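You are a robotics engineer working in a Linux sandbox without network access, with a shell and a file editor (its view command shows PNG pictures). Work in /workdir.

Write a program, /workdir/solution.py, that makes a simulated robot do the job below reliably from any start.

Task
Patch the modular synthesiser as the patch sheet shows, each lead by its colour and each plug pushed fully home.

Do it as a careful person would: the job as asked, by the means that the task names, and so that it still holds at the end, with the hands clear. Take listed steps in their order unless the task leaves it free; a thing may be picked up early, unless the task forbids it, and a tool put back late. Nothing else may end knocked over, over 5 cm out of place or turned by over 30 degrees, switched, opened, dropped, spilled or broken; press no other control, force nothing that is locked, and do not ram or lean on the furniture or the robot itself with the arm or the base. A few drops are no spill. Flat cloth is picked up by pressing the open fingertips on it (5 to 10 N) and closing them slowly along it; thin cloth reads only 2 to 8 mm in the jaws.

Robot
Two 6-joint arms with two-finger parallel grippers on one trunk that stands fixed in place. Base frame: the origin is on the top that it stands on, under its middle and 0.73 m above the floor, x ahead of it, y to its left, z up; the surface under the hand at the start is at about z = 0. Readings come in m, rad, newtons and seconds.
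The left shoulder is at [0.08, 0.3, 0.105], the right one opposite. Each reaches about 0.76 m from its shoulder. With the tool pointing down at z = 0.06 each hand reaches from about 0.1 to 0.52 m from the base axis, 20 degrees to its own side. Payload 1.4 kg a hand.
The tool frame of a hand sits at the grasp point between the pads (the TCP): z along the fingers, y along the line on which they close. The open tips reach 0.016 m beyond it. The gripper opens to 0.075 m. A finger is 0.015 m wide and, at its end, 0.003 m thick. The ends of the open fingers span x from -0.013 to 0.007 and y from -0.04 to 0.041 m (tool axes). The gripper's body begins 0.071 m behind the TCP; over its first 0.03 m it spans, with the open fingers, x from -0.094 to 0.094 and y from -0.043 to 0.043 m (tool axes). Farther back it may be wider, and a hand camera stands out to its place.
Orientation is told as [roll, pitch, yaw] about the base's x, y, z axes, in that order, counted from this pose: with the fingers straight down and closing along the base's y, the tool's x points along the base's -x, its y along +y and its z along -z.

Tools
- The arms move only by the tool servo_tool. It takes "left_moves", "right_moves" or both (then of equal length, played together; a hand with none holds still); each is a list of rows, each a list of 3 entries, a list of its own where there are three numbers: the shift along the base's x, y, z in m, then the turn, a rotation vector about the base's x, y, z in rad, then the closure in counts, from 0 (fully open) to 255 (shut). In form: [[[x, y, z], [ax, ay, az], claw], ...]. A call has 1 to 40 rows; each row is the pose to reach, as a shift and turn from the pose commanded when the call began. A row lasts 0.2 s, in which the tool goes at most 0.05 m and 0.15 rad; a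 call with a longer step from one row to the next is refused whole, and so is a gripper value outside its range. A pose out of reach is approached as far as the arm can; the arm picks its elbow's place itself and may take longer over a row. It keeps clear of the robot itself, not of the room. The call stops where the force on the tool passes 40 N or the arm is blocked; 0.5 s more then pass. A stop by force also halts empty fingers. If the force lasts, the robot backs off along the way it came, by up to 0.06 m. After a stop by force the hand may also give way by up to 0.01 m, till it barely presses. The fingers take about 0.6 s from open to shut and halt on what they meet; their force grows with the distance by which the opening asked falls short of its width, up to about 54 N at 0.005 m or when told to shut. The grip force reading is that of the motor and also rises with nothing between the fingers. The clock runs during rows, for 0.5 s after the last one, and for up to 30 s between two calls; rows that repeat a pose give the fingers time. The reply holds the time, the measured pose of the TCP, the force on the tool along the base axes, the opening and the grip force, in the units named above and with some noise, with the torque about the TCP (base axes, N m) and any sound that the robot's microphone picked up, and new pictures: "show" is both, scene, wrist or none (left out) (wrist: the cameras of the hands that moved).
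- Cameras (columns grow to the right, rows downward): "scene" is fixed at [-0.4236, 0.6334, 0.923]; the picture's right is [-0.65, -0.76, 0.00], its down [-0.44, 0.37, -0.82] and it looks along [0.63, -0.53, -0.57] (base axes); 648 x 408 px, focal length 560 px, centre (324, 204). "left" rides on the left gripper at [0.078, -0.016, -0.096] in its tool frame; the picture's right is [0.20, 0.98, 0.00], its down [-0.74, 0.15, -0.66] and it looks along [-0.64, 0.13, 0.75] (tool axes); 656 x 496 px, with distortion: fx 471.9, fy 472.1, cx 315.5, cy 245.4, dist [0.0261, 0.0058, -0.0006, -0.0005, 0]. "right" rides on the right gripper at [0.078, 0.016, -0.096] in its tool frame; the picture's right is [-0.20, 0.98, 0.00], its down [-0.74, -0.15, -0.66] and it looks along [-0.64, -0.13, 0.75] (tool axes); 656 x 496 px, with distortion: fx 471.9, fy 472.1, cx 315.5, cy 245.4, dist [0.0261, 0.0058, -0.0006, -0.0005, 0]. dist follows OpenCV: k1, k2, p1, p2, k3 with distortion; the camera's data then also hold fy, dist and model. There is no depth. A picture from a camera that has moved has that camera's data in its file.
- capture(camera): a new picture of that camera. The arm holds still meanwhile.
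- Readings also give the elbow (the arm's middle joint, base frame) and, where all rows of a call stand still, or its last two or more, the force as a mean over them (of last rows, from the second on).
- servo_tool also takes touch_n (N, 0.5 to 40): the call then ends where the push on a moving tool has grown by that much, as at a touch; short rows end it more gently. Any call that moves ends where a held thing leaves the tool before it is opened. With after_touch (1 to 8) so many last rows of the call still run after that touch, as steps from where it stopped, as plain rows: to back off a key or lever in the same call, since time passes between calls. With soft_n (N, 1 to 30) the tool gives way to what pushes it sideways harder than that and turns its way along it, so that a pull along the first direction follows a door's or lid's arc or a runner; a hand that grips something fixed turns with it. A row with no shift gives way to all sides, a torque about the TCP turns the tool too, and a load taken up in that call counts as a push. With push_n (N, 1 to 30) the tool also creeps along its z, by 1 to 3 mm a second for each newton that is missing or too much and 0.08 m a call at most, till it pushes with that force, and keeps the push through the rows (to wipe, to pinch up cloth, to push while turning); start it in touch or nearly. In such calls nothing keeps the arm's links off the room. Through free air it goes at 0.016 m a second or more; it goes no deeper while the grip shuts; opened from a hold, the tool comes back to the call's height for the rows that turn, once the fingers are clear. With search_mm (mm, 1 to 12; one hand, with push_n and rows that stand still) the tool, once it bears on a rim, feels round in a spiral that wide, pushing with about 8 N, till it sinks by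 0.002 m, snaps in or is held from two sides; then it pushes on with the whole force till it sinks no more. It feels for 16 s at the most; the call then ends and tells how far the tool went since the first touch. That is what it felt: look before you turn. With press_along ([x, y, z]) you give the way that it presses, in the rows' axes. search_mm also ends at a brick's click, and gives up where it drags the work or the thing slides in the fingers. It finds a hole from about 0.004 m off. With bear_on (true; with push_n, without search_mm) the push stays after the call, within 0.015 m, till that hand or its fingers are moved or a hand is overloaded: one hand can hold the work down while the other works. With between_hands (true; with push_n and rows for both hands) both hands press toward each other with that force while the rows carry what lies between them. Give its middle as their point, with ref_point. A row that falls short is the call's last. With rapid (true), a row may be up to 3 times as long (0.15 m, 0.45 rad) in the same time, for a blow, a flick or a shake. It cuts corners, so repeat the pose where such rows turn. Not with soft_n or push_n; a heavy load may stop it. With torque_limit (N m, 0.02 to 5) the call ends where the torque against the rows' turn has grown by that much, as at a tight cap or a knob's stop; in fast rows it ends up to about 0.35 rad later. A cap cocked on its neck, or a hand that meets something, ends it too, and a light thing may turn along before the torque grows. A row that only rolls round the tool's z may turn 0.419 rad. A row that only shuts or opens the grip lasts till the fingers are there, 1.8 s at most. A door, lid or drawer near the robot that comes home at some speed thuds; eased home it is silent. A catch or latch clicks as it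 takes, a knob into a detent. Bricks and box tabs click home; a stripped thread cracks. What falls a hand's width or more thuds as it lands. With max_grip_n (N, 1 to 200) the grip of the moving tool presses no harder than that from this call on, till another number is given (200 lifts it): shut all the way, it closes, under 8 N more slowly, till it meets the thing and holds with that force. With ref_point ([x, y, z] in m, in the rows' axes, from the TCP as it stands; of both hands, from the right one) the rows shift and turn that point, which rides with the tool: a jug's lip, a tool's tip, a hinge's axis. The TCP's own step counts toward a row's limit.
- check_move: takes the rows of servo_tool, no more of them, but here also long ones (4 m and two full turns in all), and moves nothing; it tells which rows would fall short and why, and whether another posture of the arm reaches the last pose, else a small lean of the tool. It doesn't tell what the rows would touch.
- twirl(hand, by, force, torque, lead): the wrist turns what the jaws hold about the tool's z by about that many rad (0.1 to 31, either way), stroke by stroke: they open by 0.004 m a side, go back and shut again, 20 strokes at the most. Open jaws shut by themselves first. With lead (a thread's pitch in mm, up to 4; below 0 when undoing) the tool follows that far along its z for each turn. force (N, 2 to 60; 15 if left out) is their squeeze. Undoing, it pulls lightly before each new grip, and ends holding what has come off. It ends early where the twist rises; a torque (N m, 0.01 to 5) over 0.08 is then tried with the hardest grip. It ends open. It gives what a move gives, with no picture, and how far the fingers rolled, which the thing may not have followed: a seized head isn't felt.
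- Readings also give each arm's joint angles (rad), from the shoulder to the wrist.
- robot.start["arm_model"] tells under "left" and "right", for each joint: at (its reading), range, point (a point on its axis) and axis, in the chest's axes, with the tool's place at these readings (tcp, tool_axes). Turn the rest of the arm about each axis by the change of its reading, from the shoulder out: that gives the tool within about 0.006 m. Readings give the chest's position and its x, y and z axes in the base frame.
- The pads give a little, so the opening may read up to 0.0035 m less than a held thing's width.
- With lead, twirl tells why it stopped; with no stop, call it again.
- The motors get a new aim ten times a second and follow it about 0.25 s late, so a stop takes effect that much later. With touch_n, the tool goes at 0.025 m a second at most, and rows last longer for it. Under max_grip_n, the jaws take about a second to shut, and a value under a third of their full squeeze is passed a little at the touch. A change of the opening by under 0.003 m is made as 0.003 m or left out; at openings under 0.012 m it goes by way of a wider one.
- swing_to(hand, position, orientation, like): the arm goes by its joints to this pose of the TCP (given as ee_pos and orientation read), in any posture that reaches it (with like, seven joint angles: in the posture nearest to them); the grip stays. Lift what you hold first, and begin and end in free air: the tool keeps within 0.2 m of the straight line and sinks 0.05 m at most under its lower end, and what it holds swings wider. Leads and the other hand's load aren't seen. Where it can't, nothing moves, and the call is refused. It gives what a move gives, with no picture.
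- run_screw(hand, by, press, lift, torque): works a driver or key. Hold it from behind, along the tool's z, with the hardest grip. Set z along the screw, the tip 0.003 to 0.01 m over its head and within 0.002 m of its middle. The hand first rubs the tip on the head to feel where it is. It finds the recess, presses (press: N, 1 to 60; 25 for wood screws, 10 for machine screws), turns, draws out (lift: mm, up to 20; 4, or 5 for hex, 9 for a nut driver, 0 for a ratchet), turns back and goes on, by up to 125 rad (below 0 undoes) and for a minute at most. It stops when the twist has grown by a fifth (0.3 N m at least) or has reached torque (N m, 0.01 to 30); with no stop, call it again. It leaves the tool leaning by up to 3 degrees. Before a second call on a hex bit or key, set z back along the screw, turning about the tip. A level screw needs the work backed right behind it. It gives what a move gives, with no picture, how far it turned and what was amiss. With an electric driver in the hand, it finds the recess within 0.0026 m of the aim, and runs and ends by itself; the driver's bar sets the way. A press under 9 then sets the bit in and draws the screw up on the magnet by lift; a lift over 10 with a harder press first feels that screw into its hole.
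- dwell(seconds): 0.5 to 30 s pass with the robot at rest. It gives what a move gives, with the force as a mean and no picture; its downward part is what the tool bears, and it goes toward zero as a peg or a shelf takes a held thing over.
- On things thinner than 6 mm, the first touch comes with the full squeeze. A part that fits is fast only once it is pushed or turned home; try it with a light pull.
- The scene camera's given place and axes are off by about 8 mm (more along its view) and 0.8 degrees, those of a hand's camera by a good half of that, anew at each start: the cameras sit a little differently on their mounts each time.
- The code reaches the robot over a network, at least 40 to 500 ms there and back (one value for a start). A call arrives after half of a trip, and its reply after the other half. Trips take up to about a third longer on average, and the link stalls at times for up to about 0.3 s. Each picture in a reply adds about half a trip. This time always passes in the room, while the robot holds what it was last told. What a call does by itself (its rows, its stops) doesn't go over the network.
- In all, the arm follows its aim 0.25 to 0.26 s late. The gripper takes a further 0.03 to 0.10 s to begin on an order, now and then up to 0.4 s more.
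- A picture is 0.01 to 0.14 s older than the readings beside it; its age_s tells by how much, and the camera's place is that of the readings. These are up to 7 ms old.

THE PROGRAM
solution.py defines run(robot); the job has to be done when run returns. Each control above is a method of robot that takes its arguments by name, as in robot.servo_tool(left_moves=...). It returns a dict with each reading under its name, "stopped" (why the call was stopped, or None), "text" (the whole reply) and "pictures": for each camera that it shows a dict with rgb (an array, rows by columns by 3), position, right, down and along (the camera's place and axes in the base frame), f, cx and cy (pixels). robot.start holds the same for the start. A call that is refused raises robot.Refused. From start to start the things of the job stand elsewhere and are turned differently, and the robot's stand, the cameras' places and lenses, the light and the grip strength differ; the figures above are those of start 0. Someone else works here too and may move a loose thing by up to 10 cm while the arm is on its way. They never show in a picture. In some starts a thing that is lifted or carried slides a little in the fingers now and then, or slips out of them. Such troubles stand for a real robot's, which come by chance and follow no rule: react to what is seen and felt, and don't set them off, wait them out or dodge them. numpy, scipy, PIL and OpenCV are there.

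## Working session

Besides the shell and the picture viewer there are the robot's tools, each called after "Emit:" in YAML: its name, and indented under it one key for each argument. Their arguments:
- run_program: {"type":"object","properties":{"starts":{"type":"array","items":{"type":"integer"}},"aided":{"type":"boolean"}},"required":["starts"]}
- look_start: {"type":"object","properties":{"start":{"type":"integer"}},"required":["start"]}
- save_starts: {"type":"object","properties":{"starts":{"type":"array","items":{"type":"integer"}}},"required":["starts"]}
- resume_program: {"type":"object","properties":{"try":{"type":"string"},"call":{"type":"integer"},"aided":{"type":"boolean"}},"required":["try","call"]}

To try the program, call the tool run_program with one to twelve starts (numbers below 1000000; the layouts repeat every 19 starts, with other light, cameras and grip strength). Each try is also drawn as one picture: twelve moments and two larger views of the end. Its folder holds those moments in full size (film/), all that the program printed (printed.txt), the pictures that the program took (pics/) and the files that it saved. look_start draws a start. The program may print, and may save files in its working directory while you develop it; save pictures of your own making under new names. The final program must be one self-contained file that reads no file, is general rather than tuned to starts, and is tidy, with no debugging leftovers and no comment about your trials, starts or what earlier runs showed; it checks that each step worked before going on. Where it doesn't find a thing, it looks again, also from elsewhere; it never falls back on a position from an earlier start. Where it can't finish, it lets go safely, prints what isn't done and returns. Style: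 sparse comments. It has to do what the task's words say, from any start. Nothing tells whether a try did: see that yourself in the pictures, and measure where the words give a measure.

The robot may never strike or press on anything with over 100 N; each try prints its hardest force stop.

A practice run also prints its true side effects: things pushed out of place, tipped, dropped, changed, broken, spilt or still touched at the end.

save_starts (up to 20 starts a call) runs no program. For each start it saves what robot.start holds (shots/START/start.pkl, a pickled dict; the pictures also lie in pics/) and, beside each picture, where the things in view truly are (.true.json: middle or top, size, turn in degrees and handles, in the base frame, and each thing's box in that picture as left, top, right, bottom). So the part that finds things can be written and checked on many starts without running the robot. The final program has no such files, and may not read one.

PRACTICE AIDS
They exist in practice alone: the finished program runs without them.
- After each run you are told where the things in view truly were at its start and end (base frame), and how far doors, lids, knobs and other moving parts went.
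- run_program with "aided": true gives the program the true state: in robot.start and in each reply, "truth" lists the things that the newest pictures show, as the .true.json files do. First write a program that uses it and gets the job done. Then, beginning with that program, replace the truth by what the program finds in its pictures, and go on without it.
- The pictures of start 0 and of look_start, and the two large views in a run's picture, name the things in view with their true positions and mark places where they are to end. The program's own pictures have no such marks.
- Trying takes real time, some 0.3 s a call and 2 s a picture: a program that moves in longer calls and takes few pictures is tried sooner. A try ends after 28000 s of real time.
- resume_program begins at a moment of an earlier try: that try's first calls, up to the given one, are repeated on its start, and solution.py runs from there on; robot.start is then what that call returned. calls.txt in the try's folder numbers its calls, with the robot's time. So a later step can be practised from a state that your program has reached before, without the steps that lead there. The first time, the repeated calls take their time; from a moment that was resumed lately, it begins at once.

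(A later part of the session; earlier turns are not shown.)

```bash
cd /workdir; head -c 29000 src/e_job.py
```

```text
class Job:
    def __init__(self, robot):
        readings = dict(robot.start)
        self.arms = [Arm(robot, name, readings) for name in ("left", "right")]
        self.room = Room(self.arms)
        self.panel = self.room.panel
        self.patch = {}
        self.last_seen = {}
        self.misses = Counter()
        self.tried = []
        self.doubtful, self.redone = set(), set()
        self.random = np.random.default_rng(0)

    def glance(self, arm, p, azimuth, lean, claw):
        q = arm.nearest(p, facing(rad(azimuth) * arm.side, rad(lean)), margin=0.08)[0]
        arm.send(arm.through([q]), claw)
        return arm.look()

    def find_panel(self, arm):
        for x, y, lean in ((0.19, 0.12, 3), (0.19, 0.02, 20), (0.14, 0.04, -5)):
            self.panel.sight(arm, self.glance(arm, [x, y * arm.side, 0.17], -30, lean, 255))
            for aside in (0.04, -0.01, 0.08):
                p = np.clip(self.panel.at(-0.1, aside * arm.side, 0.12), [0.11, -0.2, 0], [0.27, 0.2, 1])
                view = self.glance(arm, p, -10, 8, 255)
                if self.panel.sight(arm, view):
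                    return True
        return False

    def survey(self):
        """Find the panel, and with its help the errors of the arms and their cameras."""
        self.panel.forget()
        views = {arm: [self.glance(arm, [0.24, 0.33 * arm.side, 0.16], 0, 10, 0)] for arm in self.arms}
        for arm in self.arms:
            sighted = 0
            if self.panel.sightings or self.find_panel(arm):
                for x, y, z, azimuth, lean, claw in SURVEY:
                    view = self.glance(arm, self.panel.at(x, y * arm.side, z), azimuth, lean, claw)
                    if self.panel.sight(arm, view):
                        self.panel.calibrate(self.arms)
                        arm.gains = arm.gains * self.panel.white_balance(view) ** 0.6
                        sighted += 1
                    if not claw:
                        views[arm].append(view)
                arm.find_eye(views[arm])
            D('eye',sighted,mm(arm.eye),arm.gains) #DBG
            arm.send(arm.through([arm.nearest([0.24, 0.36 * arm.side, 0.16], facing(0, rad(10)))[0]]), 255)
            if sighted < 3 or not self.panel.calibrate(self.arms):
                return False
        self.room.board = self.panel.p, self.panel.R
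        D('panel',mm(self.panel.p),deg(heading(self.panel.R[:,0])),deg(self.arms[0].offsets),deg(self.arms[1].offsets)) #DBG
        return True

    def find_panel_again(self, arm):
        for x, y, distance in ((0, 0.07, 0.23), (0, -0.03, 0.27), (-0.08, 0.08, 0.27), (0.07, 0.03, 0.3), (0, 0.16, 0.3)):
            view = self.room.look_at(arm, self.panel.at(x, y * arm.side), distance, -rad(15) * arm.side, rad(25))
            found = view and self.panel.track(view, *self.panel.search(view))
            D('refind',found and mm(found[0]-self.panel.p)) #DBG
            if found:
                self.panel.place(*found)
                return True
        return False

    def read_patch(self):
        """Read the sheet until two views of it agree."""
        patches = []
        for arm in self.arms:
            for distance, turn in ((0.36, 0), (0.33, -15), (0.4, 8), (0.3, -25), (0.37, -8)):
                p, R = self.room.sheet_pose()
                view = self.room.look_at(arm, p - 0.014 * R[:, 0], distance, rad(turn) * arm.side, rad(77))
                found = view and read_sheet(view, p, R)
                D('sheet',found and (found[2],mm(self.panel.local(found[0])),deg(heading(found[1][:,0])))) #DBG
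                if found:
                    p, R, patch = found
                    self.room.sheet = p, yawed(heading(R[:, 1]) - np.pi / 2) @ rot([0, SHEET_LEAN - np.pi / 2, 0])
                    if patch and patch in patches:
                        self.patch = patch
                        break
                    patches.append(patch)
            self.room.park(arm)
            if self.patch:
                return True
        return False

    def spot(self, view, colour):
        """The loose plugs of a colour in this view, the one with most free cable first, and places where there may be more."""
        p, R = self.room.sheet_pose()
        page = np.mgrid[-0.165:0.12:20j, -0.2:0.2:20j, 0:1].reshape(3, -1).T @ R.T + p
        post = np.mgrid[-0.012:0.012:2j, -0.012:0.012:2j, 0:0.034:2j].reshape(3, -1).T
        posts = [self.panel.jack(jack) + post for jack in self.patch[colour] if jack in self.room.seated]
        ignored = view.silhouettes([page] + posts)
        found, hints = Outline(view, colour).plugs(ignored)
        if not found and view.mask(colour).any():
            brightest = np.percentile(view.hsv[..., 2][view.mask(colour) > 0], 99)
            found, more = Outline(view, colour, 0.53 * brightest).plugs(ignored)
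            hints = more or hints
        _, labels, stats, _ = cv2.connectedComponentsWithStats(view.mask(colour))
        free = stats[labels, cv2.CC_STAT_AREA] * (labels > 0)
        plugs = []
        for centre, axis in sorted(found, key=lambda plug: (-sample(free, view.pixels(plug[0])).round(), -plug[0][0])):
            if centre[2] < BODY_R:
                centre = view.on_plane(view.pixels(centre), BODY_R * UP)[0]
            plugs.append((centre, unit(level(axis)) if centre[2] < 0.015 or abs(axis[2]) < 0.22 else axis))
        return plugs, hints

    def find_leads(self):
        for places in (((0.4, 0), (0.56, 0)), ((0.34, 25), (0.48, -20), (0.64, 10))):
            for arm in self.arms:
                for x, azimuth in places:
                    target = np.array([x, self.panel.p[1] + 0.31 * arm.side, 0])
                    view = self.room.look_at(arm, target, 0.28, rad(azimuth) * arm.side)
                    for colour in self.patch if view else ():
                        for centre, _ in self.spot(view, colour)[0]:
                            self.seen(colour, centre)
                self.room.park(arm)
            D('leads',{c:mm(p) for c,p in self.last_seen.items()}) #DBG
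            if len(self.last_seen) == len(self.patch):
                return

    def seen(self, colour, centre):
        self.last_seen[colour] = centre
        p, R = self.room.sheet_pose()
        self.room.wall = max(self.room.wall, (centre - p) @ unit(level(R[:, 0])) + 0.03)

    def landing(self, arm, aside):
        p = level(self.panel.at(-0.03, aside * arm.side))
        p[0] = max(p[0], 0.23)
        return p

    def find_plugs(self, arm, colour):
        places = [(self.last_seen[colour], 0.25)] if colour in self.last_seen else []
        places += [(level(self.panel.at(x, y * arm.side)), 0.3) for x, y in
                   ((0.03, 0.3), (0.18, 0.3), (-0.1, 0.25), (0, 0.1), (0.32, 0.32), (-0.14, 0.05), (0.1, 0.42), (0, -0.1))]
        closer = 0
        while places:
            target, distance = places.pop(0)
            view = self.room.look_at(arm, target, distance, heading(target - arm.base) + self.random.uniform(-0.5, 0.5))
            plugs, hints = self.spot(view, colour) if view else ([], [])
            D('find',colour,mm(target),view is not None,[(mm(c),deg(heading(a)),deg(np.arcsin(a[2]))) for c,a in plugs],mm(hints)) #DBG
            if plugs:
                return plugs
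            if hints and closer < 4:
                places.insert(0, (hints[closer % len(hints)], 0.2))
                closer += 1
        return []

    def grasp(self, arm, plug, opening):
        """The best way to take a loose plug: its cost, the plug's slant in the fingers, and the tool's axes."""
        options, best = [], None
        for skew, roll, slant in product((0, -12, 12, -24, 24, -33, 33), range(-170, 181, 10), SLANTS):
            R = holding(yawed(rad(skew)) @ plug[1], rad(slant), rad(roll))
            if R[2, 2] < -0.5 and R[2, 0] < 0.6 and abs(R[2, 1]) < 0.78:
                repeats = sum(norm(R - other) < 0.3 for other in self.tried)
                options.append((SLANTS[slant] + (R[2, 1] / 0.34) ** 2 + (skew / 18) ** 2 + 3 * repeats, rad(slant), R))
        for cost, slant, R in sorted(options, key=lambda option: option[0]):
            if best and cost >= best[0]:
                break
            q = arm.solve(plug[0] - R @ planned_hold(slant)[:3], R, 0.07)
            for width, penalty in ((0.012, np.inf), (opening, 3), (opening + 0.01, 1), (opening + 0.02, 0)):
                lift = 0.003 + 0.01 * min(plug[1][2], 0) + (width / 2 + 0.002) * abs(R[2, 1])
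                if q is None or self.room.clearance(arm, q, width, lift) < 0:
                    break
                if cost + penalty < (best[0] if best else np.inf):
                    best = cost + penalty, slant, R
        return best

    def hover(self, arm, plug, grasp, opening, spot):
        """Go over the plug and spot it from close by. Gives the plug and the grasp as they are then, or None."""
        for leeway in (0.3, 0.6, 0.9):
            cost, slant, R = grasp
            p = plug[0] - R @ planned_hold(slant)[:3] + 0.05 * unit(UP - R[:, 2])
            q = arm.nearest(p, R, arm.seed(p, R))[0]
            before = plug
            plug = self.room.travel(arm, q, self.room.crossing_height(arm, q), claw_for(opening)) and spot(plug)
            D('hover','x','cost',grasp[0],deg(grasp[1]),R[2].round(2),plug and (mm(self.panel.local(plug[0])),mm(plug[0]-before[0]),deg(heading(plug[1])),deg(np.arcsin(plug[1][2]))));truth(arm,G['colour'],1) #DBG
            if not plug:
                break
            if norm(plug[0] - before[0]) < 0.015 and angle_between(plug[1], before[1]) < leeway:
                turn = wrapped(heading(plug[1]) - heading(before[1])) if abs(plug[1][2]) < 0.4 else 0
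                return plug, (cost, slant, yawed(np.clip(turn, -0.15, 0.15)) @ R)
            grasp = self.grasp(arm, plug, opening)
            if grasp is None:
                break
        self.tried.append(R)
        return None

    def pick(self, arm, plug, grasp, opening, spot):
        """Take up the plug under the hand."""
        arm.hold, R = planned_hold(grasp[1]), grasp[2]
        self.tried.append(R)
        middle, play = arm.hold[:3], opening / 2 - BODY_R
        sink = play * abs(R[2, 1])
        depth = 0.007 if abs(plug[1][2]) < 0.4 else 0.002
        arm.bring(middle, plug[0] + 0.016 * UP, R)
        arm.adjust(plug[0] + 0.012 * UP - arm.place_of(middle))
        # The hand bears on the springy cable as it comes down, which may shove the plug away.
        for _ in range(4):
            arm.creep(plug[0] + (sink - depth) * UP - arm.place_of(middle))
            plug = spot(plug)
            off = plug and plug[0] - arm.place_of(middle)
            D('   low',plug and (mm(off@R),mm(off[2]),deg(np.arcsin(plug[1][2]))),arm.read('contact_force'));truth(arm,G['colour']) #DBG
            if not plug or norm(off) > 0.045 or (-0.006 < off @ plug[1] < 0.004 and abs(off @ R[:, 1]) < play and off[2] > -0.004 - sink):
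                break
            arm.creep(0.5 * level(off) + (0.012 if abs(off @ R[:, 1]) > play else 0.003) * UP)
        else:
            arm.creep(plug[0] + (sink - depth) * UP - arm.place_of(middle))
        arm.grip(255, sink=sink)
        state(arm,'gripped');truth(arm,G['colour']) #DBG
        if arm.holds_something() and arm.read("opening") < 0.0128:
            arm.nudge(0.06 * unit(UP - R[:, 2]), 0.015)
            if arm.holds_something():
                return True
        self.let_go(arm, opening)
        return False

    def take_plug(self, arm, colour, opening):
        def spot(plug):
            plug = min(self.spot(arm.look(), colour)[0], key=lambda other: norm(other[0] - plug[0]), default=None)
            if plug:
                self.seen(colour, plug[0])
            return plug

        options = []
        for rank, plug in enumerate(self.find_plugs(arm, colour)):
            self.seen(colour, plug[0])
            grasp = self.grasp(arm, plug, opening)
            options += [(grasp[0] + rank, plug, grasp)] if grasp else []
        found = options and self.hover(arm, *min(options, key=lambda option: option[0])[1:], opening, spot)
        return bool(found) and self.pick(arm, *found, opening, spot)

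    def take_cable(self, arm, colour):
        """Take up a lead whose plugs can't be got at, by a stretch of its cable that lies free on the table."""
        target = level(self.last_seen.get(colour, self.landing(arm, 0.28)))
        view = self.room.look_at(arm, target, 0.22, heading(target - arm.base), rad(15))
        if not view or not view.mask(colour).any():
            return False
        points = view.on_plane(np.argwhere(view.mask(colour))[::2, ::-1], BODY_R * UP)
        for point in sorted(points[::40], key=lambda point: abs(norm(point - target) - self.random.uniform(0.04, 0.08)))[:30]:
            near = points[norm(points - point, axis=1) < 0.017]
            _, spread, axes = np.linalg.svd((near - near.mean(0)) / np.sqrt(len(near)), full_matrices=False)
            if len(near) > 40 and spread[0] > 0.008 and spread[1] < 0.002:
                for cable in ((near.mean(0), axes[0]), (near.mean(0), -axes[0])):
                    grasp = self.grasp(arm, cable, PICK_OPENINGS[0])
                    if grasp and self.hover(arm, cable, grasp, PICK_OPENINGS[0], lambda _: cable):
                        return self.pick(arm, cable, grasp, PICK_OPENINGS[0], lambda _: None)
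        return False

    def unplug(self, arm, jack):
        """Draw a plug out of its jack again."""
        colour = self.room.seated.pop(jack)
        for slant in rad([28, 36, 44]):
            arm.hold = planned_hold(slant)
            middle = arm.hold[:3]
            for R in self.approaches(arm, jack, arm.hold)[:3:2]:
                p = self.panel.jack(jack) + 0.04 * UP - R @ middle
                arrived = self.room.travel(arm, arm.nearest(p, R, arm.seed(p, R))[0], 0.18, claw_for(PICK_OPENINGS[0]))
                found = arrived and self.panel.confirm(arm.look())
                D('unplug',jack,bool(found)) #DBG
                if found:
                    centre = found[0] + found[1] @ (JACKS[jack] + HOME_Z * UP)
                    arm.bring(middle, centre + 0.005 * UP, R)
                    arm.adjust(centre - arm.place_of(middle))
                    arm.grip(255)
                    state(arm,'gripped') #DBG
                    if arm.holds_something() and self.draw_out(arm):
                        return True
                    if arm.holds_something():
                        self.room.seated[jack] = colour
                    self.let_go(arm)
                    return False
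        self.room.seated[jack] = colour
        return False

    def draw_out(self, arm):
        """Lift the held plug off the panel, pulling harder and harder if it sticks."""
        middle = arm.hold[:3]
        clear = arm.place_of(middle)[2] + 0.012
        arm.send(arm.through([arm.shifted(arm.joints(), 0.022 * UP)], 0.008))
        for force in (10, 14, 18, 22):
            if arm.place_of(middle)[2] < clear:
                arm.send(arm.through([arm.pushing(arm.joints(), force * UP, middle)], 0.006))
                D('   pull',force) #DBG
        free = arm.place_of(middle)[2] > clear
        arm.send(arm.through([arm.shifted(arm.joints(), 0.025 * free * UP)], 0.01))
        return free

    def take(self, arm, colour):
        """Get hold of the lead: by a loose plug or, where that fails again and again, by its cable or its seated plug."""
        turn = self.misses[colour] % (len(PICK_OPENINGS) + 1)
        seated = [jack for jack in self.patch[colour] if jack in self.room.seated]
        if turn < len(PICK_OPENINGS):
            taken = self.take_plug(arm, colour, PICK_OPENINGS[turn])
        else:
            taken = self.unplug(arm, seated[0]) if seated else self.take_cable(arm, colour)
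        self.misses[colour] += 1
        if taken and arm.holds_plug():
            self.misses[colour], self.tried = 0, []
        return taken

    def haul(self, arm):
        """Lift a lead so that its other plug comes down beside the synthesiser."""
        R = rot([0, -rad(40), 0]) @ facing(rad(60) * arm.side)
        self.room.travel(arm, arm.nearest(self.landing(arm, 0.29) + 0.32 * UP, R, margin=0.1, weight=0.02)[0], 0.12, step=0.025)

    def lay_down(self, arm, colour):
        """Put the held plug beside the synthesiser, turned so that it is easy to take."""
        centre, axis = in_hand(arm.hold)
        fixed = [arm.side * JACKS[jack, 1] for jack in self.patch[colour] if jack in self.room.seated]
        spot = self.landing(arm, np.clip(fixed[0] + 0.2, 0.215, 0.28) if fixed else 0.24)
        spot[2] = max((centre + PIN_END * axis)[2] + 0.008, 0.028)
        for turn in (110, 90, 70, 140) if fixed else (-90, -110, -70, 90):
            R = holding(direction(heading(spot - arm.base) + rad(turn) * arm.side), np.sign(arm.hold[3]) * np.pi / 2)
            q = arm.solve(spot, R)
            if q is not None and self.room.clearance(arm, q) > 0:
                break
        else:
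            q = arm.nearest(spot + 0.02 * UP, facing(0))[0]
        above = arm.shifted(q, 0.04 * UP)
        if self.room.travel(arm, above, self.room.crossing_height(arm, above), step=0.025):
            arm.nudge(-0.04 * UP)
        D('laid',turn,mm(arm.pose()[0]-spot)) #DBG
        self.last_seen[colour] = level(arm.pose()[0])
        self.let_go(arm)

    def let_go(self, arm, opening=0.022):
        arm.grip(claw_for(opening))
        arm.send(arm.through([arm.shifted(arm.aimed_joints(), height * UP, weight) for height, weight in ((0.04, 0.2), (0.09, 0.02))], 0.015))

    def measure(self, arm, colour):
        """Hold the plug over the table to see how it sits in the fingers."""
        for azimuth in (50, -10, 85):
            p, R = self.landing(arm, HALF_WIDTH + 0.05) + 0.1 * UP, facing(rad(azimuth) * arm.side)
            q = arm.nearest(p, R, arm.seed(p, R))[0]
            if arm.holds_plug() and self.room.travel(arm, q, self.room.crossing_height(arm, q), step=0.025):
                if arm.see_hold(colour):
                    return True
        return False

    def wipe(self, arm, colour, slant, effort):
        """Swing the lightly held plug toward the fingers' line by stroking its pin against the synthesiser's cheek."""
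        hold = arm.hold
        centre, axis = in_hand(hold)
        reach = (centre - PINCH) @ axis + PIN_END

        def poses(p, R, x, oblique, first):
            azimuth = heading(R[:, 0]) + arm.side * (np.pi / 2 - oblique)
            tilt, last = max(hold[3] - first, rad(35)), slant - rad(20) - 0.4 * (oblique - rad(5))
            low = reach * np.cos(tilt) - 0.035
            stations = ((0.048, 0.04, first), (0.043, low, first), (reach * np.sin(tilt) - 0.006, low, first),
                        (0.003, 0.0, first), (0.011, -0.002, last))
            spot = p + R @ [x, arm.side * HALF_WIDTH, 0]
            return [(spot + out * direction(azimuth) + z * UP - facing(azimuth, lean) @ PINCH, facing(azimuth, lean)) for out, z, lean in stations]

        def joints_for(stations):
            path = [arm.nearest(*pose, arm.seed(*pose))[0] for pose in stations]
            return path[:-1] + [arm.pushing(path[-1], (5 + effort) * unit(level(stations[0][1][:, 0])), PINCH)]

        def possible(way):
            stations = poses(self.panel.p, self.panel.R, *way)[1::3]
            qs = [arm.solve(*pose, 0.06) for pose in stations]
            return all(q is not None for q in qs) and self.room.clearance(arm, qs[0]) > 0 and arm.within_limits(joints_for(stations)[-1])

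        ways = [(x, rad(oblique), np.clip(hold[3] - rad(45), 0, rad(most)))
                for oblique in (5, 12, 20, 28, 36, 45) for most in (20, 13, 5) for x in (0.0, 0.045, -0.045)]
        way = next(filter(possible, ways), None)
        p, R = self.panel.at(-0.05, arm.side * (HALF_WIDTH - 0.03), 0.11), self.panel.R @ facing(rad(12) * arm.side)
        p[0] = max(p[0], 0.17)
        found = way and self.room.travel(arm, arm.nearest(p, R, arm.seed(p, R))[0], 0.12, step=0.025) and self.panel.confirm(arm.look())
        D('wipe',way and (way[0],deg(way[1:])),deg(slant),'found',found and mm(found[0]-self.panel.p)) #DBG
        if not found:
            return self.find_panel_again(arm)
        path = joints_for(poses(*found, *way))
        if arm.send(arm.through([self.room.raised(arm, path[0], 0.15), *path[:2]], 0.025)):
            arm.grip(255, max(2 - effort, 1))
            arm.send(arm.through(path[2:], 0.005))
        D('   wiped',mm((arm.place_of(PINCH)-found[0])@found[1]-[0,HALF_WIDTH*arm.side,0]),deg(np.arcsin(-arm.pose()[1][2,0])),arm.read('contact_force'),arm.read('gripper_force'),arm.read('opening')) #DBG
        arm.send(arm.through([arm.shifted(arm.joints(), 0.045 * arm.side * self.panel.R[:, 1] + 0.012 * UP)], 0.012), max_grip_n=200)
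        return arm.see_hold(colour) or self.measure(arm, colour)

    def approaches(self, arm, jack, hold):
        """Tool axes that set the held plug upright into the jack, best first."""
        centre, axis = in_hand(hold)
        found = []
        for azimuth in rad(np.arange(-120, 121, 10)):
            R = facing(azimuth, hold[3])
            R = turn_onto(R @ axis, -UP) @ R
            p = self.panel.jack(jack) + HOME_Z * UP - R @ centre
            q = arm.solve(p, R, 0.1)
            if q is None or arm.nearest(p + 0.03 * UP, R, q, 0.08)[1] > 1e-3:
                continue
            pressing = arm.pushing(q, -25 * UP, centre)
            middles, radii = arm.spheres(pressing, 0.012)
            trunk = (trunk_distance(middles) - radii)[:-2].min()
            room = self.room.clearance(arm, q, 0.022)
            sight = self.room.distance(np.linspace(p + R @ arm.eye, self.panel.jack(jack), 20)[:-5]).min()
            if room > -0.004 and trunk > -0.012 and arm.within_limits(pressing):
                found.append(((azimuth - rad(30) * arm.side) ** 2 + 400 * max(0.008 - room, -trunk, 0) + 100 * max(0.008 - sight, 0), R))
        return [R for _, R in sorted(found, key=lambda option: option[0])]

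    def stir(self, arm, radius):
        """Circle with the pin just over the panel, to push cables away from the jack."""
        q = arm.shifted(arm.aimed_joints(), -0.001 * UP)
        shifts = [radius * min(turn / 3, 1) * direction(turn) for turn in np.arange(0.4, 9.5, 0.4)] + [0.003 * UP]
        arm.send(arm.through([arm.shifted(q, self.panel.R @ np.minimum(shift, [0.015, 1, 1])) for shift in shifts], 0.01))
        D('   stir') #DBG

    def insert(self, arm, jack, R, stir):
        """Lower the plug into the jack by sight and press it home."""
        colour = G['colour'] #DBG
        centre, axis = in_hand(arm.hold)
        tip = centre + PIN_END * axis
        p = self.panel.jack(jack) + 0.025 * UP - R @ tip
        q = arm.nearest(p, R, arm.seed(p, R))[0]
        D('insert',colour,jack,'az',deg(heading(-R[:,0])),'tip',mm(tip)) #DBG
        crowded = any(arm.side * (JACKS[other, 1] - JACKS[jack, 1]) > -0.01 for other in self.room.seated)
        if not self.room.travel(arm, q, 0.165 if crowded else 0.11, step=0.025):
            return False
        arm.sounds, push, misses = "", 0, 0
        for _ in range(24):
            view = arm.look()
            found = self.panel.confirm(view)
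            if not found or not arm.holds_plug() or misses > 3:
                D('   lost',found is None,misses) #DBG
                break
            origin, axes = found
            off = (arm.place_of(tip) - origin) @ axes - JACKS[jack]
            upright = turn_onto(arm.pose()[1] @ axis, -axes[:, 2])
            D('   off',mm(off),'DOWN' if push else '','tilt',deg(norm(rotvec(upright))),'shift',mm(origin+axes@JACKS[jack]-self.panel.jack(jack)),arm.read('contact_force'),deg(arm.drag)) #DBG
            if push and off[2] < -0.0035:
                if self.press(arm, tip, -axes[:, 2]):
                    return True
                arm.look();truth(arm,colour) #DBG
                break
            if push == 6 and norm(off[:2]) < 0.002:
                push = 14
                arm.send(arm.through([arm.pushing(arm.joints(), -push * axes[:, 2], tip)], 0.006))
            elif push:
                # The pin stands on the panel, which shows how far from the camera its end is.
                p, R = arm.pose()
                tip += 0.7 * ((view.on_plane(view.pixels(p + R @ tip), origin, axes[:, 2])[0] - p) @ R - tip)
                D('   tip',mm(tip));truth(arm,colour) #DBG
                arm.creep(0.007 * UP)
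                push, misses = 0, misses + 1
            elif off[2] > 0.013 or norm(rotvec(upright)) > rad(3.5):
                aim, aimed = arm.pose(arm.aimed_joints())
                arm.bring(tip, aim + aimed @ tip - axes @ (off - 0.009 * UP), upright @ aimed, 0.006)
            elif norm(off[:2]) > 0.0012 or off[2] > 0.006:
                arm.adjust(-axes @ (off - 0.0035 * UP))
            elif stir:
                self.stir(arm, stir)
                stir = 0
            else:
                push = 6
                arm.creep(-axes @ (off + 0.004 * UP))
                D('   landed',mm((arm.place_of(tip) - origin) @ axes - JACKS[jack]),arm.read('contact_force')) #DBG
                arm.send(arm.through([arm.pushing(arm.joints() + arm.drag, -push * axes[:, 2], tip)], 0.006))
        if not self.draw_out(arm):
            return True
        if not found:
            self.find_panel_again(arm)
        return False

    def press(self, arm, tip, way):
        """Push harder and harder until the plug snaps home."""
        for force in (15, 21, 26, 28):
            if "snap" not in arm.sounds:
                arm.send(arm.through([arm.pushing(arm.joints(), force * way, tip)], 0.008))
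                D('   press',force,arm.read('contact_force')) #DBG
        arm.send(arm.through([arm.shifted(arm.joints(), 0.004 * UP)], 0.015))
        return "snap" in arm.sounds

    def plug_in(self, arm, colour):
        """Bring what the hand has taken to the lead's next jack."""
        jacks = self.open_jacks(colour)
        jack = max(jacks, key=lambda jack: arm.side * JACKS[jack, 1])
        usable = 0 < arm.hold[3] < rad(100) and arm.holds_plug()
        known = usable and arm.see_hold(colour)
        if len(jacks) == 2:
            self.haul(arm)
        self.last_seen[colour] = self.landing(arm, 0.24)
        known = known or usable and self.measure(arm, colour)
        wipes, tried = 0, []
        while known and len(tried) < 3:
            slants = (slant for slant in rad([26, 32, 38, 44]) if self.approaches(arm, jack, np.r_[WIPED, slant - rad(3), 0]))
            slant = next(slants, rad(30))
            options = self.approaches(arm, jack, arm.hold)
            if wipes < 3 and arm.hold[3] > max(slant + rad(4), rad(40 + 2 * wipes) if options else 0):
                known, wipes = self.wipe(arm, colour, slant, wipes), wipes + 1
                continue
            if not options or arm.hold[3] > rad(52):
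                break
            R = min(options, key=lambda R: sum(angle_between(R[:, 1], other[:, 1]) < rad(15) for other in tried))
            if self.insert(arm, jack, R, (0, 0.016, 0.022)[len(tried)]):
                self.room.seated[jack] = colour
                self.let_go(arm)
                truth(arm,colour,1) #DBG
                return True
            tried.append(R)
            known = self.measure(arm, colour)
        return False

    def open_jacks(self, colour):
        return [jack for jack in self.patch[colour] if jack not in self.room.seated]

    def order(self):
        """The unfinished leads from near to far on each side, those first whose plugs will stand in front of the fewest jacks."""
        waiting = sorted(filter(self.open_jacks, self.patch), key=lambda colour: self.last_seen.get(colour, [1])[0])
        ordered = []
        while waiting:
            def hidden(colour):
                later = [SOCKETS[jack] for other in waiting if other != colour for jack in self.patch[other]]
                return sum((SOCKETS[jack][0], SOCKETS[jack][1] - 1) in later for jack in self.patch[colour])

            ordered.append(min({self.hand_for(colour): colour for colour in waiting[::-1]}.values(), key=hidden))
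            waiting.remove(ordered[-1])
        return ordered

    def attempt(self, arm, colour, jack=None):
        """One go at the lead's next plug, or at setting the one in that jack anew. It ends with the hand empty."""
        checkpoint(colour) #DBG
        try:
            self.room.park(self.room.other(arm))
            if (self.take(arm, colour) if jack is None else self.unplug(arm, jack)) and self.plug_in(arm, colour):
                failed(False) #DBG
                return True
        except (arm.robot.Refused, ValueError, cv2.error) as error:
            print(f"A go at the {colour} lead broke off: {error}")
            D('ERROR',traceback.format_exc()) #DBG
        if arm.holds_something():
            self.lay_down(arm, colour)
        s
```

```bash
cd /workdir; tail -c +29001 src/e_job.py; cat dev/dbg.py
```

```text
elf.find_panel_again(arm)
        failed(True) #DBG
        return False

    def hand_for(self, colour):
        """The arm on whose side the lead lies; now and then the other one if it isn't found there."""
        aside = self.panel.local(self.last_seen[colour])[1] if colour in self.last_seen else 0
        return self.arms[bool(aside < 0) != (self.misses[colour] % 8 == 5)]

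    def inspect(self):
        """The jacks in which no plug of the right colour can be seen standing fully home."""
        doubtful = set(self.room.seated)
        for azimuths in ((-30, -65), (0, -90, 25, -45)):
            for arm, azimuth in product(self.arms, azimuths):
                if doubtful:
                    self.room.park(self.room.other(arm))
                    nearest = sorted(doubtful, key=lambda jack: -arm.side * JACKS[jack, 1])[:(len(doubtful) + 1) // 2]
                    view = self.room.look_at(arm, self.panel.at(*JACKS[nearest].mean(0)), 0.25, rad(azimuth) * arm.side, rad(42))
                    found = view and (self.panel.confirm(view) or self.panel.track(view, *self.panel.search(view)))
                    if found:
                        doubtful -= {jack for jack in doubtful if stands_home(view, self.room.seated[jack], found[0] + found[1] @ JACKS[jack])}
                    D('inspect',bool(found),doubtful) #DBG
        return doubtful

    def work(self):
        for _ in range(5):
            for colour in self.order():
                failures = 0
                while self.open_jacks(colour) and failures < 6:
                    failures += not self.attempt(self.hand_for(colour), colour)
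            self.doubtful = self.inspect()
            if not self.doubtful - self.redone and not self.order():
                return
            for jack in self.doubtful - self.redone:
                if self.attempt(self.arms[bool(JACKS[jack, 1] < 0)], self.room.seated[jack], jack):
                    self.redone.add(jack)

    def finish(self):
        for arm in self.arms:
            if arm.holds_something():
                self.let_go(arm)
            self.room.park(arm)
        if not self.patch:
            print("Not done: the synthesiser or its patch sheet wasn't made out, so nothing is patched.")
        for colour, jacks in self.patch.items():
            if self.open_jacks(colour):
                print(f"Not done: {len(self.open_jacks(colour))} plug(s) of the {colour} lead.")
            if self.doubtful & set(jacks):
                print(f"Not sure: a plug of the {colour} lead couldn't be seen standing home.")
        scene(self.arms[0].robot,'end');print(len(self.room.seated),'seated;',G['fails'],'fails') #DBG


def run(robot):
    job = Job(robot)
    try:
        if any(job.survey() for _ in range(3)) and job.read_patch():
            job.find_leads()
            job.work()
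    finally:
        job.finish()


import pickle, sys, glob, time, traceback
np.set_printoptions(precision=4,suppress=True,linewidth=200)
LOG=[];MOV=[];NOTES=[];G=dict(calls=0,pics=0,job=None,t=0)
class Counting:
    def __init__(s,r): s.r=r; s.start=r.start; s.Refused=r.Refused
    def __getattr__(s,n):
        f=getattr(s.r,n)
        def g(*a,**k):
            r=f(*a,**k);G['calls']+=1;G['pics']+=len(r.get('pictures') or {});G['t']=r.get('t',G['t'])
            odd=[l for l in r['text'].split('\n') if l and not l.startswith(('left_','right_','chest','head ','t:','left j','right j','stops so','hardest press'))]
            ss=[l for l in r['text'].split('\n') if l.startswith('hardest press')]
            if ss and ss!=G.get('ss'): G['ss']=ss;odd+=ss
            if n!='capture' and (odd or r['stopped']): D('said',r['stopped'] or '',[o[:150] for o in odd if not r['stopped'] or r['stopped'] not in o])
            return r
        return g
def fmt(x):
    if isinstance(x,(float,np.floating)): return f'{x:.4g}'
    return str(x)
def D(*a): NOTES.append(f"[{len(LOG)} c{G['calls']} t{G['t']:.0f}] "+' '.join(fmt(x) for x in a))
def mm(v): return np.round(np.asarray(v)*1000,1)
def deg(v): return np.round(np.degrees(v),1)
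_look=Arm.look
def look(self,tag=None):
    v=_look(self);f=sys._getframe(1)
    while f.f_code.co_name in('look_at',): f=f.f_back
    rd={k:x for k,x in self.readings.items() if k not in('pictures','text')}
    pic=self.readings['pictures'][self.name]
    rd['pictures']={self.name:{k:x for k,x in pic.items() if k!='rgb'}}
    LOG.append(dict(tag=tag or f.f_code.co_name,cam=self.name,vp=v.p,vR=v.R,gains=self.gains,pose=self.pose(),k=G['pics']-1,call=G['calls'],**rd))
    return v
Arm.look=look
def scene(robot,tag=''):
    r=robot.capture(camera='scene'); LOG.append(dict(tag=tag,cam='scene',k=G['pics']-1,call=G['calls'],**r))
_send=Arm.send
def send(self,path,claw=None,**o):
    q0=self.joints();a0=self.aimed_joints();r=_send(self,path,claw,**o)
    MOV.append(dict(arm=self.name,q0=q0,a0=a0,a=self.aimed_joints(),rows=len(path),opt=o,n=len(LOG),call=G['calls'],q=self.joints(),F=self.read('contact_force'),ok=r,by=sys._getframe(1).f_code.co_name,by2=sys._getframe(2).f_code.co_name));return r
Arm.send=send
def state(a,tag=''):
    p,R=a.pose(); D(tag,f"p={mm(p)} z={R[:,2].round(2)} F={a.read('contact_force')} open={a.read('opening')} gf={a.read('gripper_force')}")
def truth(a,c,both=False):
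    for t in a.readings.get('truth') or []:
        if t['name']==c+' patch plug' and (both or norm(np.array(t['centre'])-a.pose()[0])<0.05): D('      true',t['centre'],t['yaw'],t['tilt'],t['foot_top_z'])
def true_slant(a,c):
    p,R=a.pose();T=[t for t in a.readings.get('truth') or [] if t['name']==c+' patch plug' and norm(t['centre']-p)<0.05]
    if not T: return ''
    t=min(T,key=lambda t:norm(t['centre']-p));al=np.arange(0,120.,0.5);tilt=np.degrees(np.arccos(-(R[2,0]*np.sin(rad(al))+R[2,2]*np.cos(rad(al)))));k=tilt.argmin()
    return f"true {al[k+abs(tilt[k:]-t['tilt']).argmin()]}"
def checkpoint(tag=''):
    G['colour']=tag
    j=G['job'];rb=j.arms[0].robot;rd=j.arms[0].readings;pics=rd['pictures']
    for a in j.arms:a.robot=None
    rd['pictures']={};si=j.panel.sightings;j.panel.sightings=[];ce=j.panel.cells;j.panel.cells=None
    pickle.dump(j,open(f"ck{G['calls']}.pkl",'wb'));D('CHECKPOINT',G['calls'],tag)
    for a in j.arms:a.robot=rb
    rd['pictures']=pics;j.panel.sightings=si;j.panel.cells=ce
def restore(robot,run,call):
    class U(pickle.Unpickler):
        def find_class(s,m,n): return globals()[n] if n in('Job','Arm','Chain','Panel','Room') else super().find_class(m,n)
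    j=U(open(glob.glob(f'/workdir/runs/{run}*/ck{call}.pkl')[0],'rb')).load()
    j.arms[0].readings.update(robot.start);j.panel.cells=Panel().cells
    for a in j.arms:a.robot=robot
    G['job']=j;G['calls']=call;return j
G.update(fails=0,maxfails=12,t0=time.time())
def failed(f):
    G['fails']+=f;D('FAIL' if f else 'OK','real',time.time()-G['t0'],'cpu',time.process_time())
    if G['fails']>=G['maxfails']: raise StopIteration
def dump():
    for l in LOG: l['total']=G['pics']
    pickle.dump(LOG,open('log.pkl','wb'));pickle.dump(MOV,open('mov.pkl','wb'));open('notes.txt','w').write('\n'.join(NOTES)+'\n')
import types
_m=sys.modules['sol']=types.ModuleType('sol')
for _c in(Job,Arm,Chain,Panel,Room): _c.__module__='sol';setattr(_m,_c.__name__,_c)
_init=Job.__init__
def init(self,robot): G['job']=self;_init(self,robot)
Job.__init__=init
main=run
def run(robot):
    try: main(Counting(robot))
    except StopIteration: print("gave up",G["job"].room.seated)
    except Exception: D(traceback.format_exc());print(traceback.format_exc()[-900:])
    finally: dump()
```

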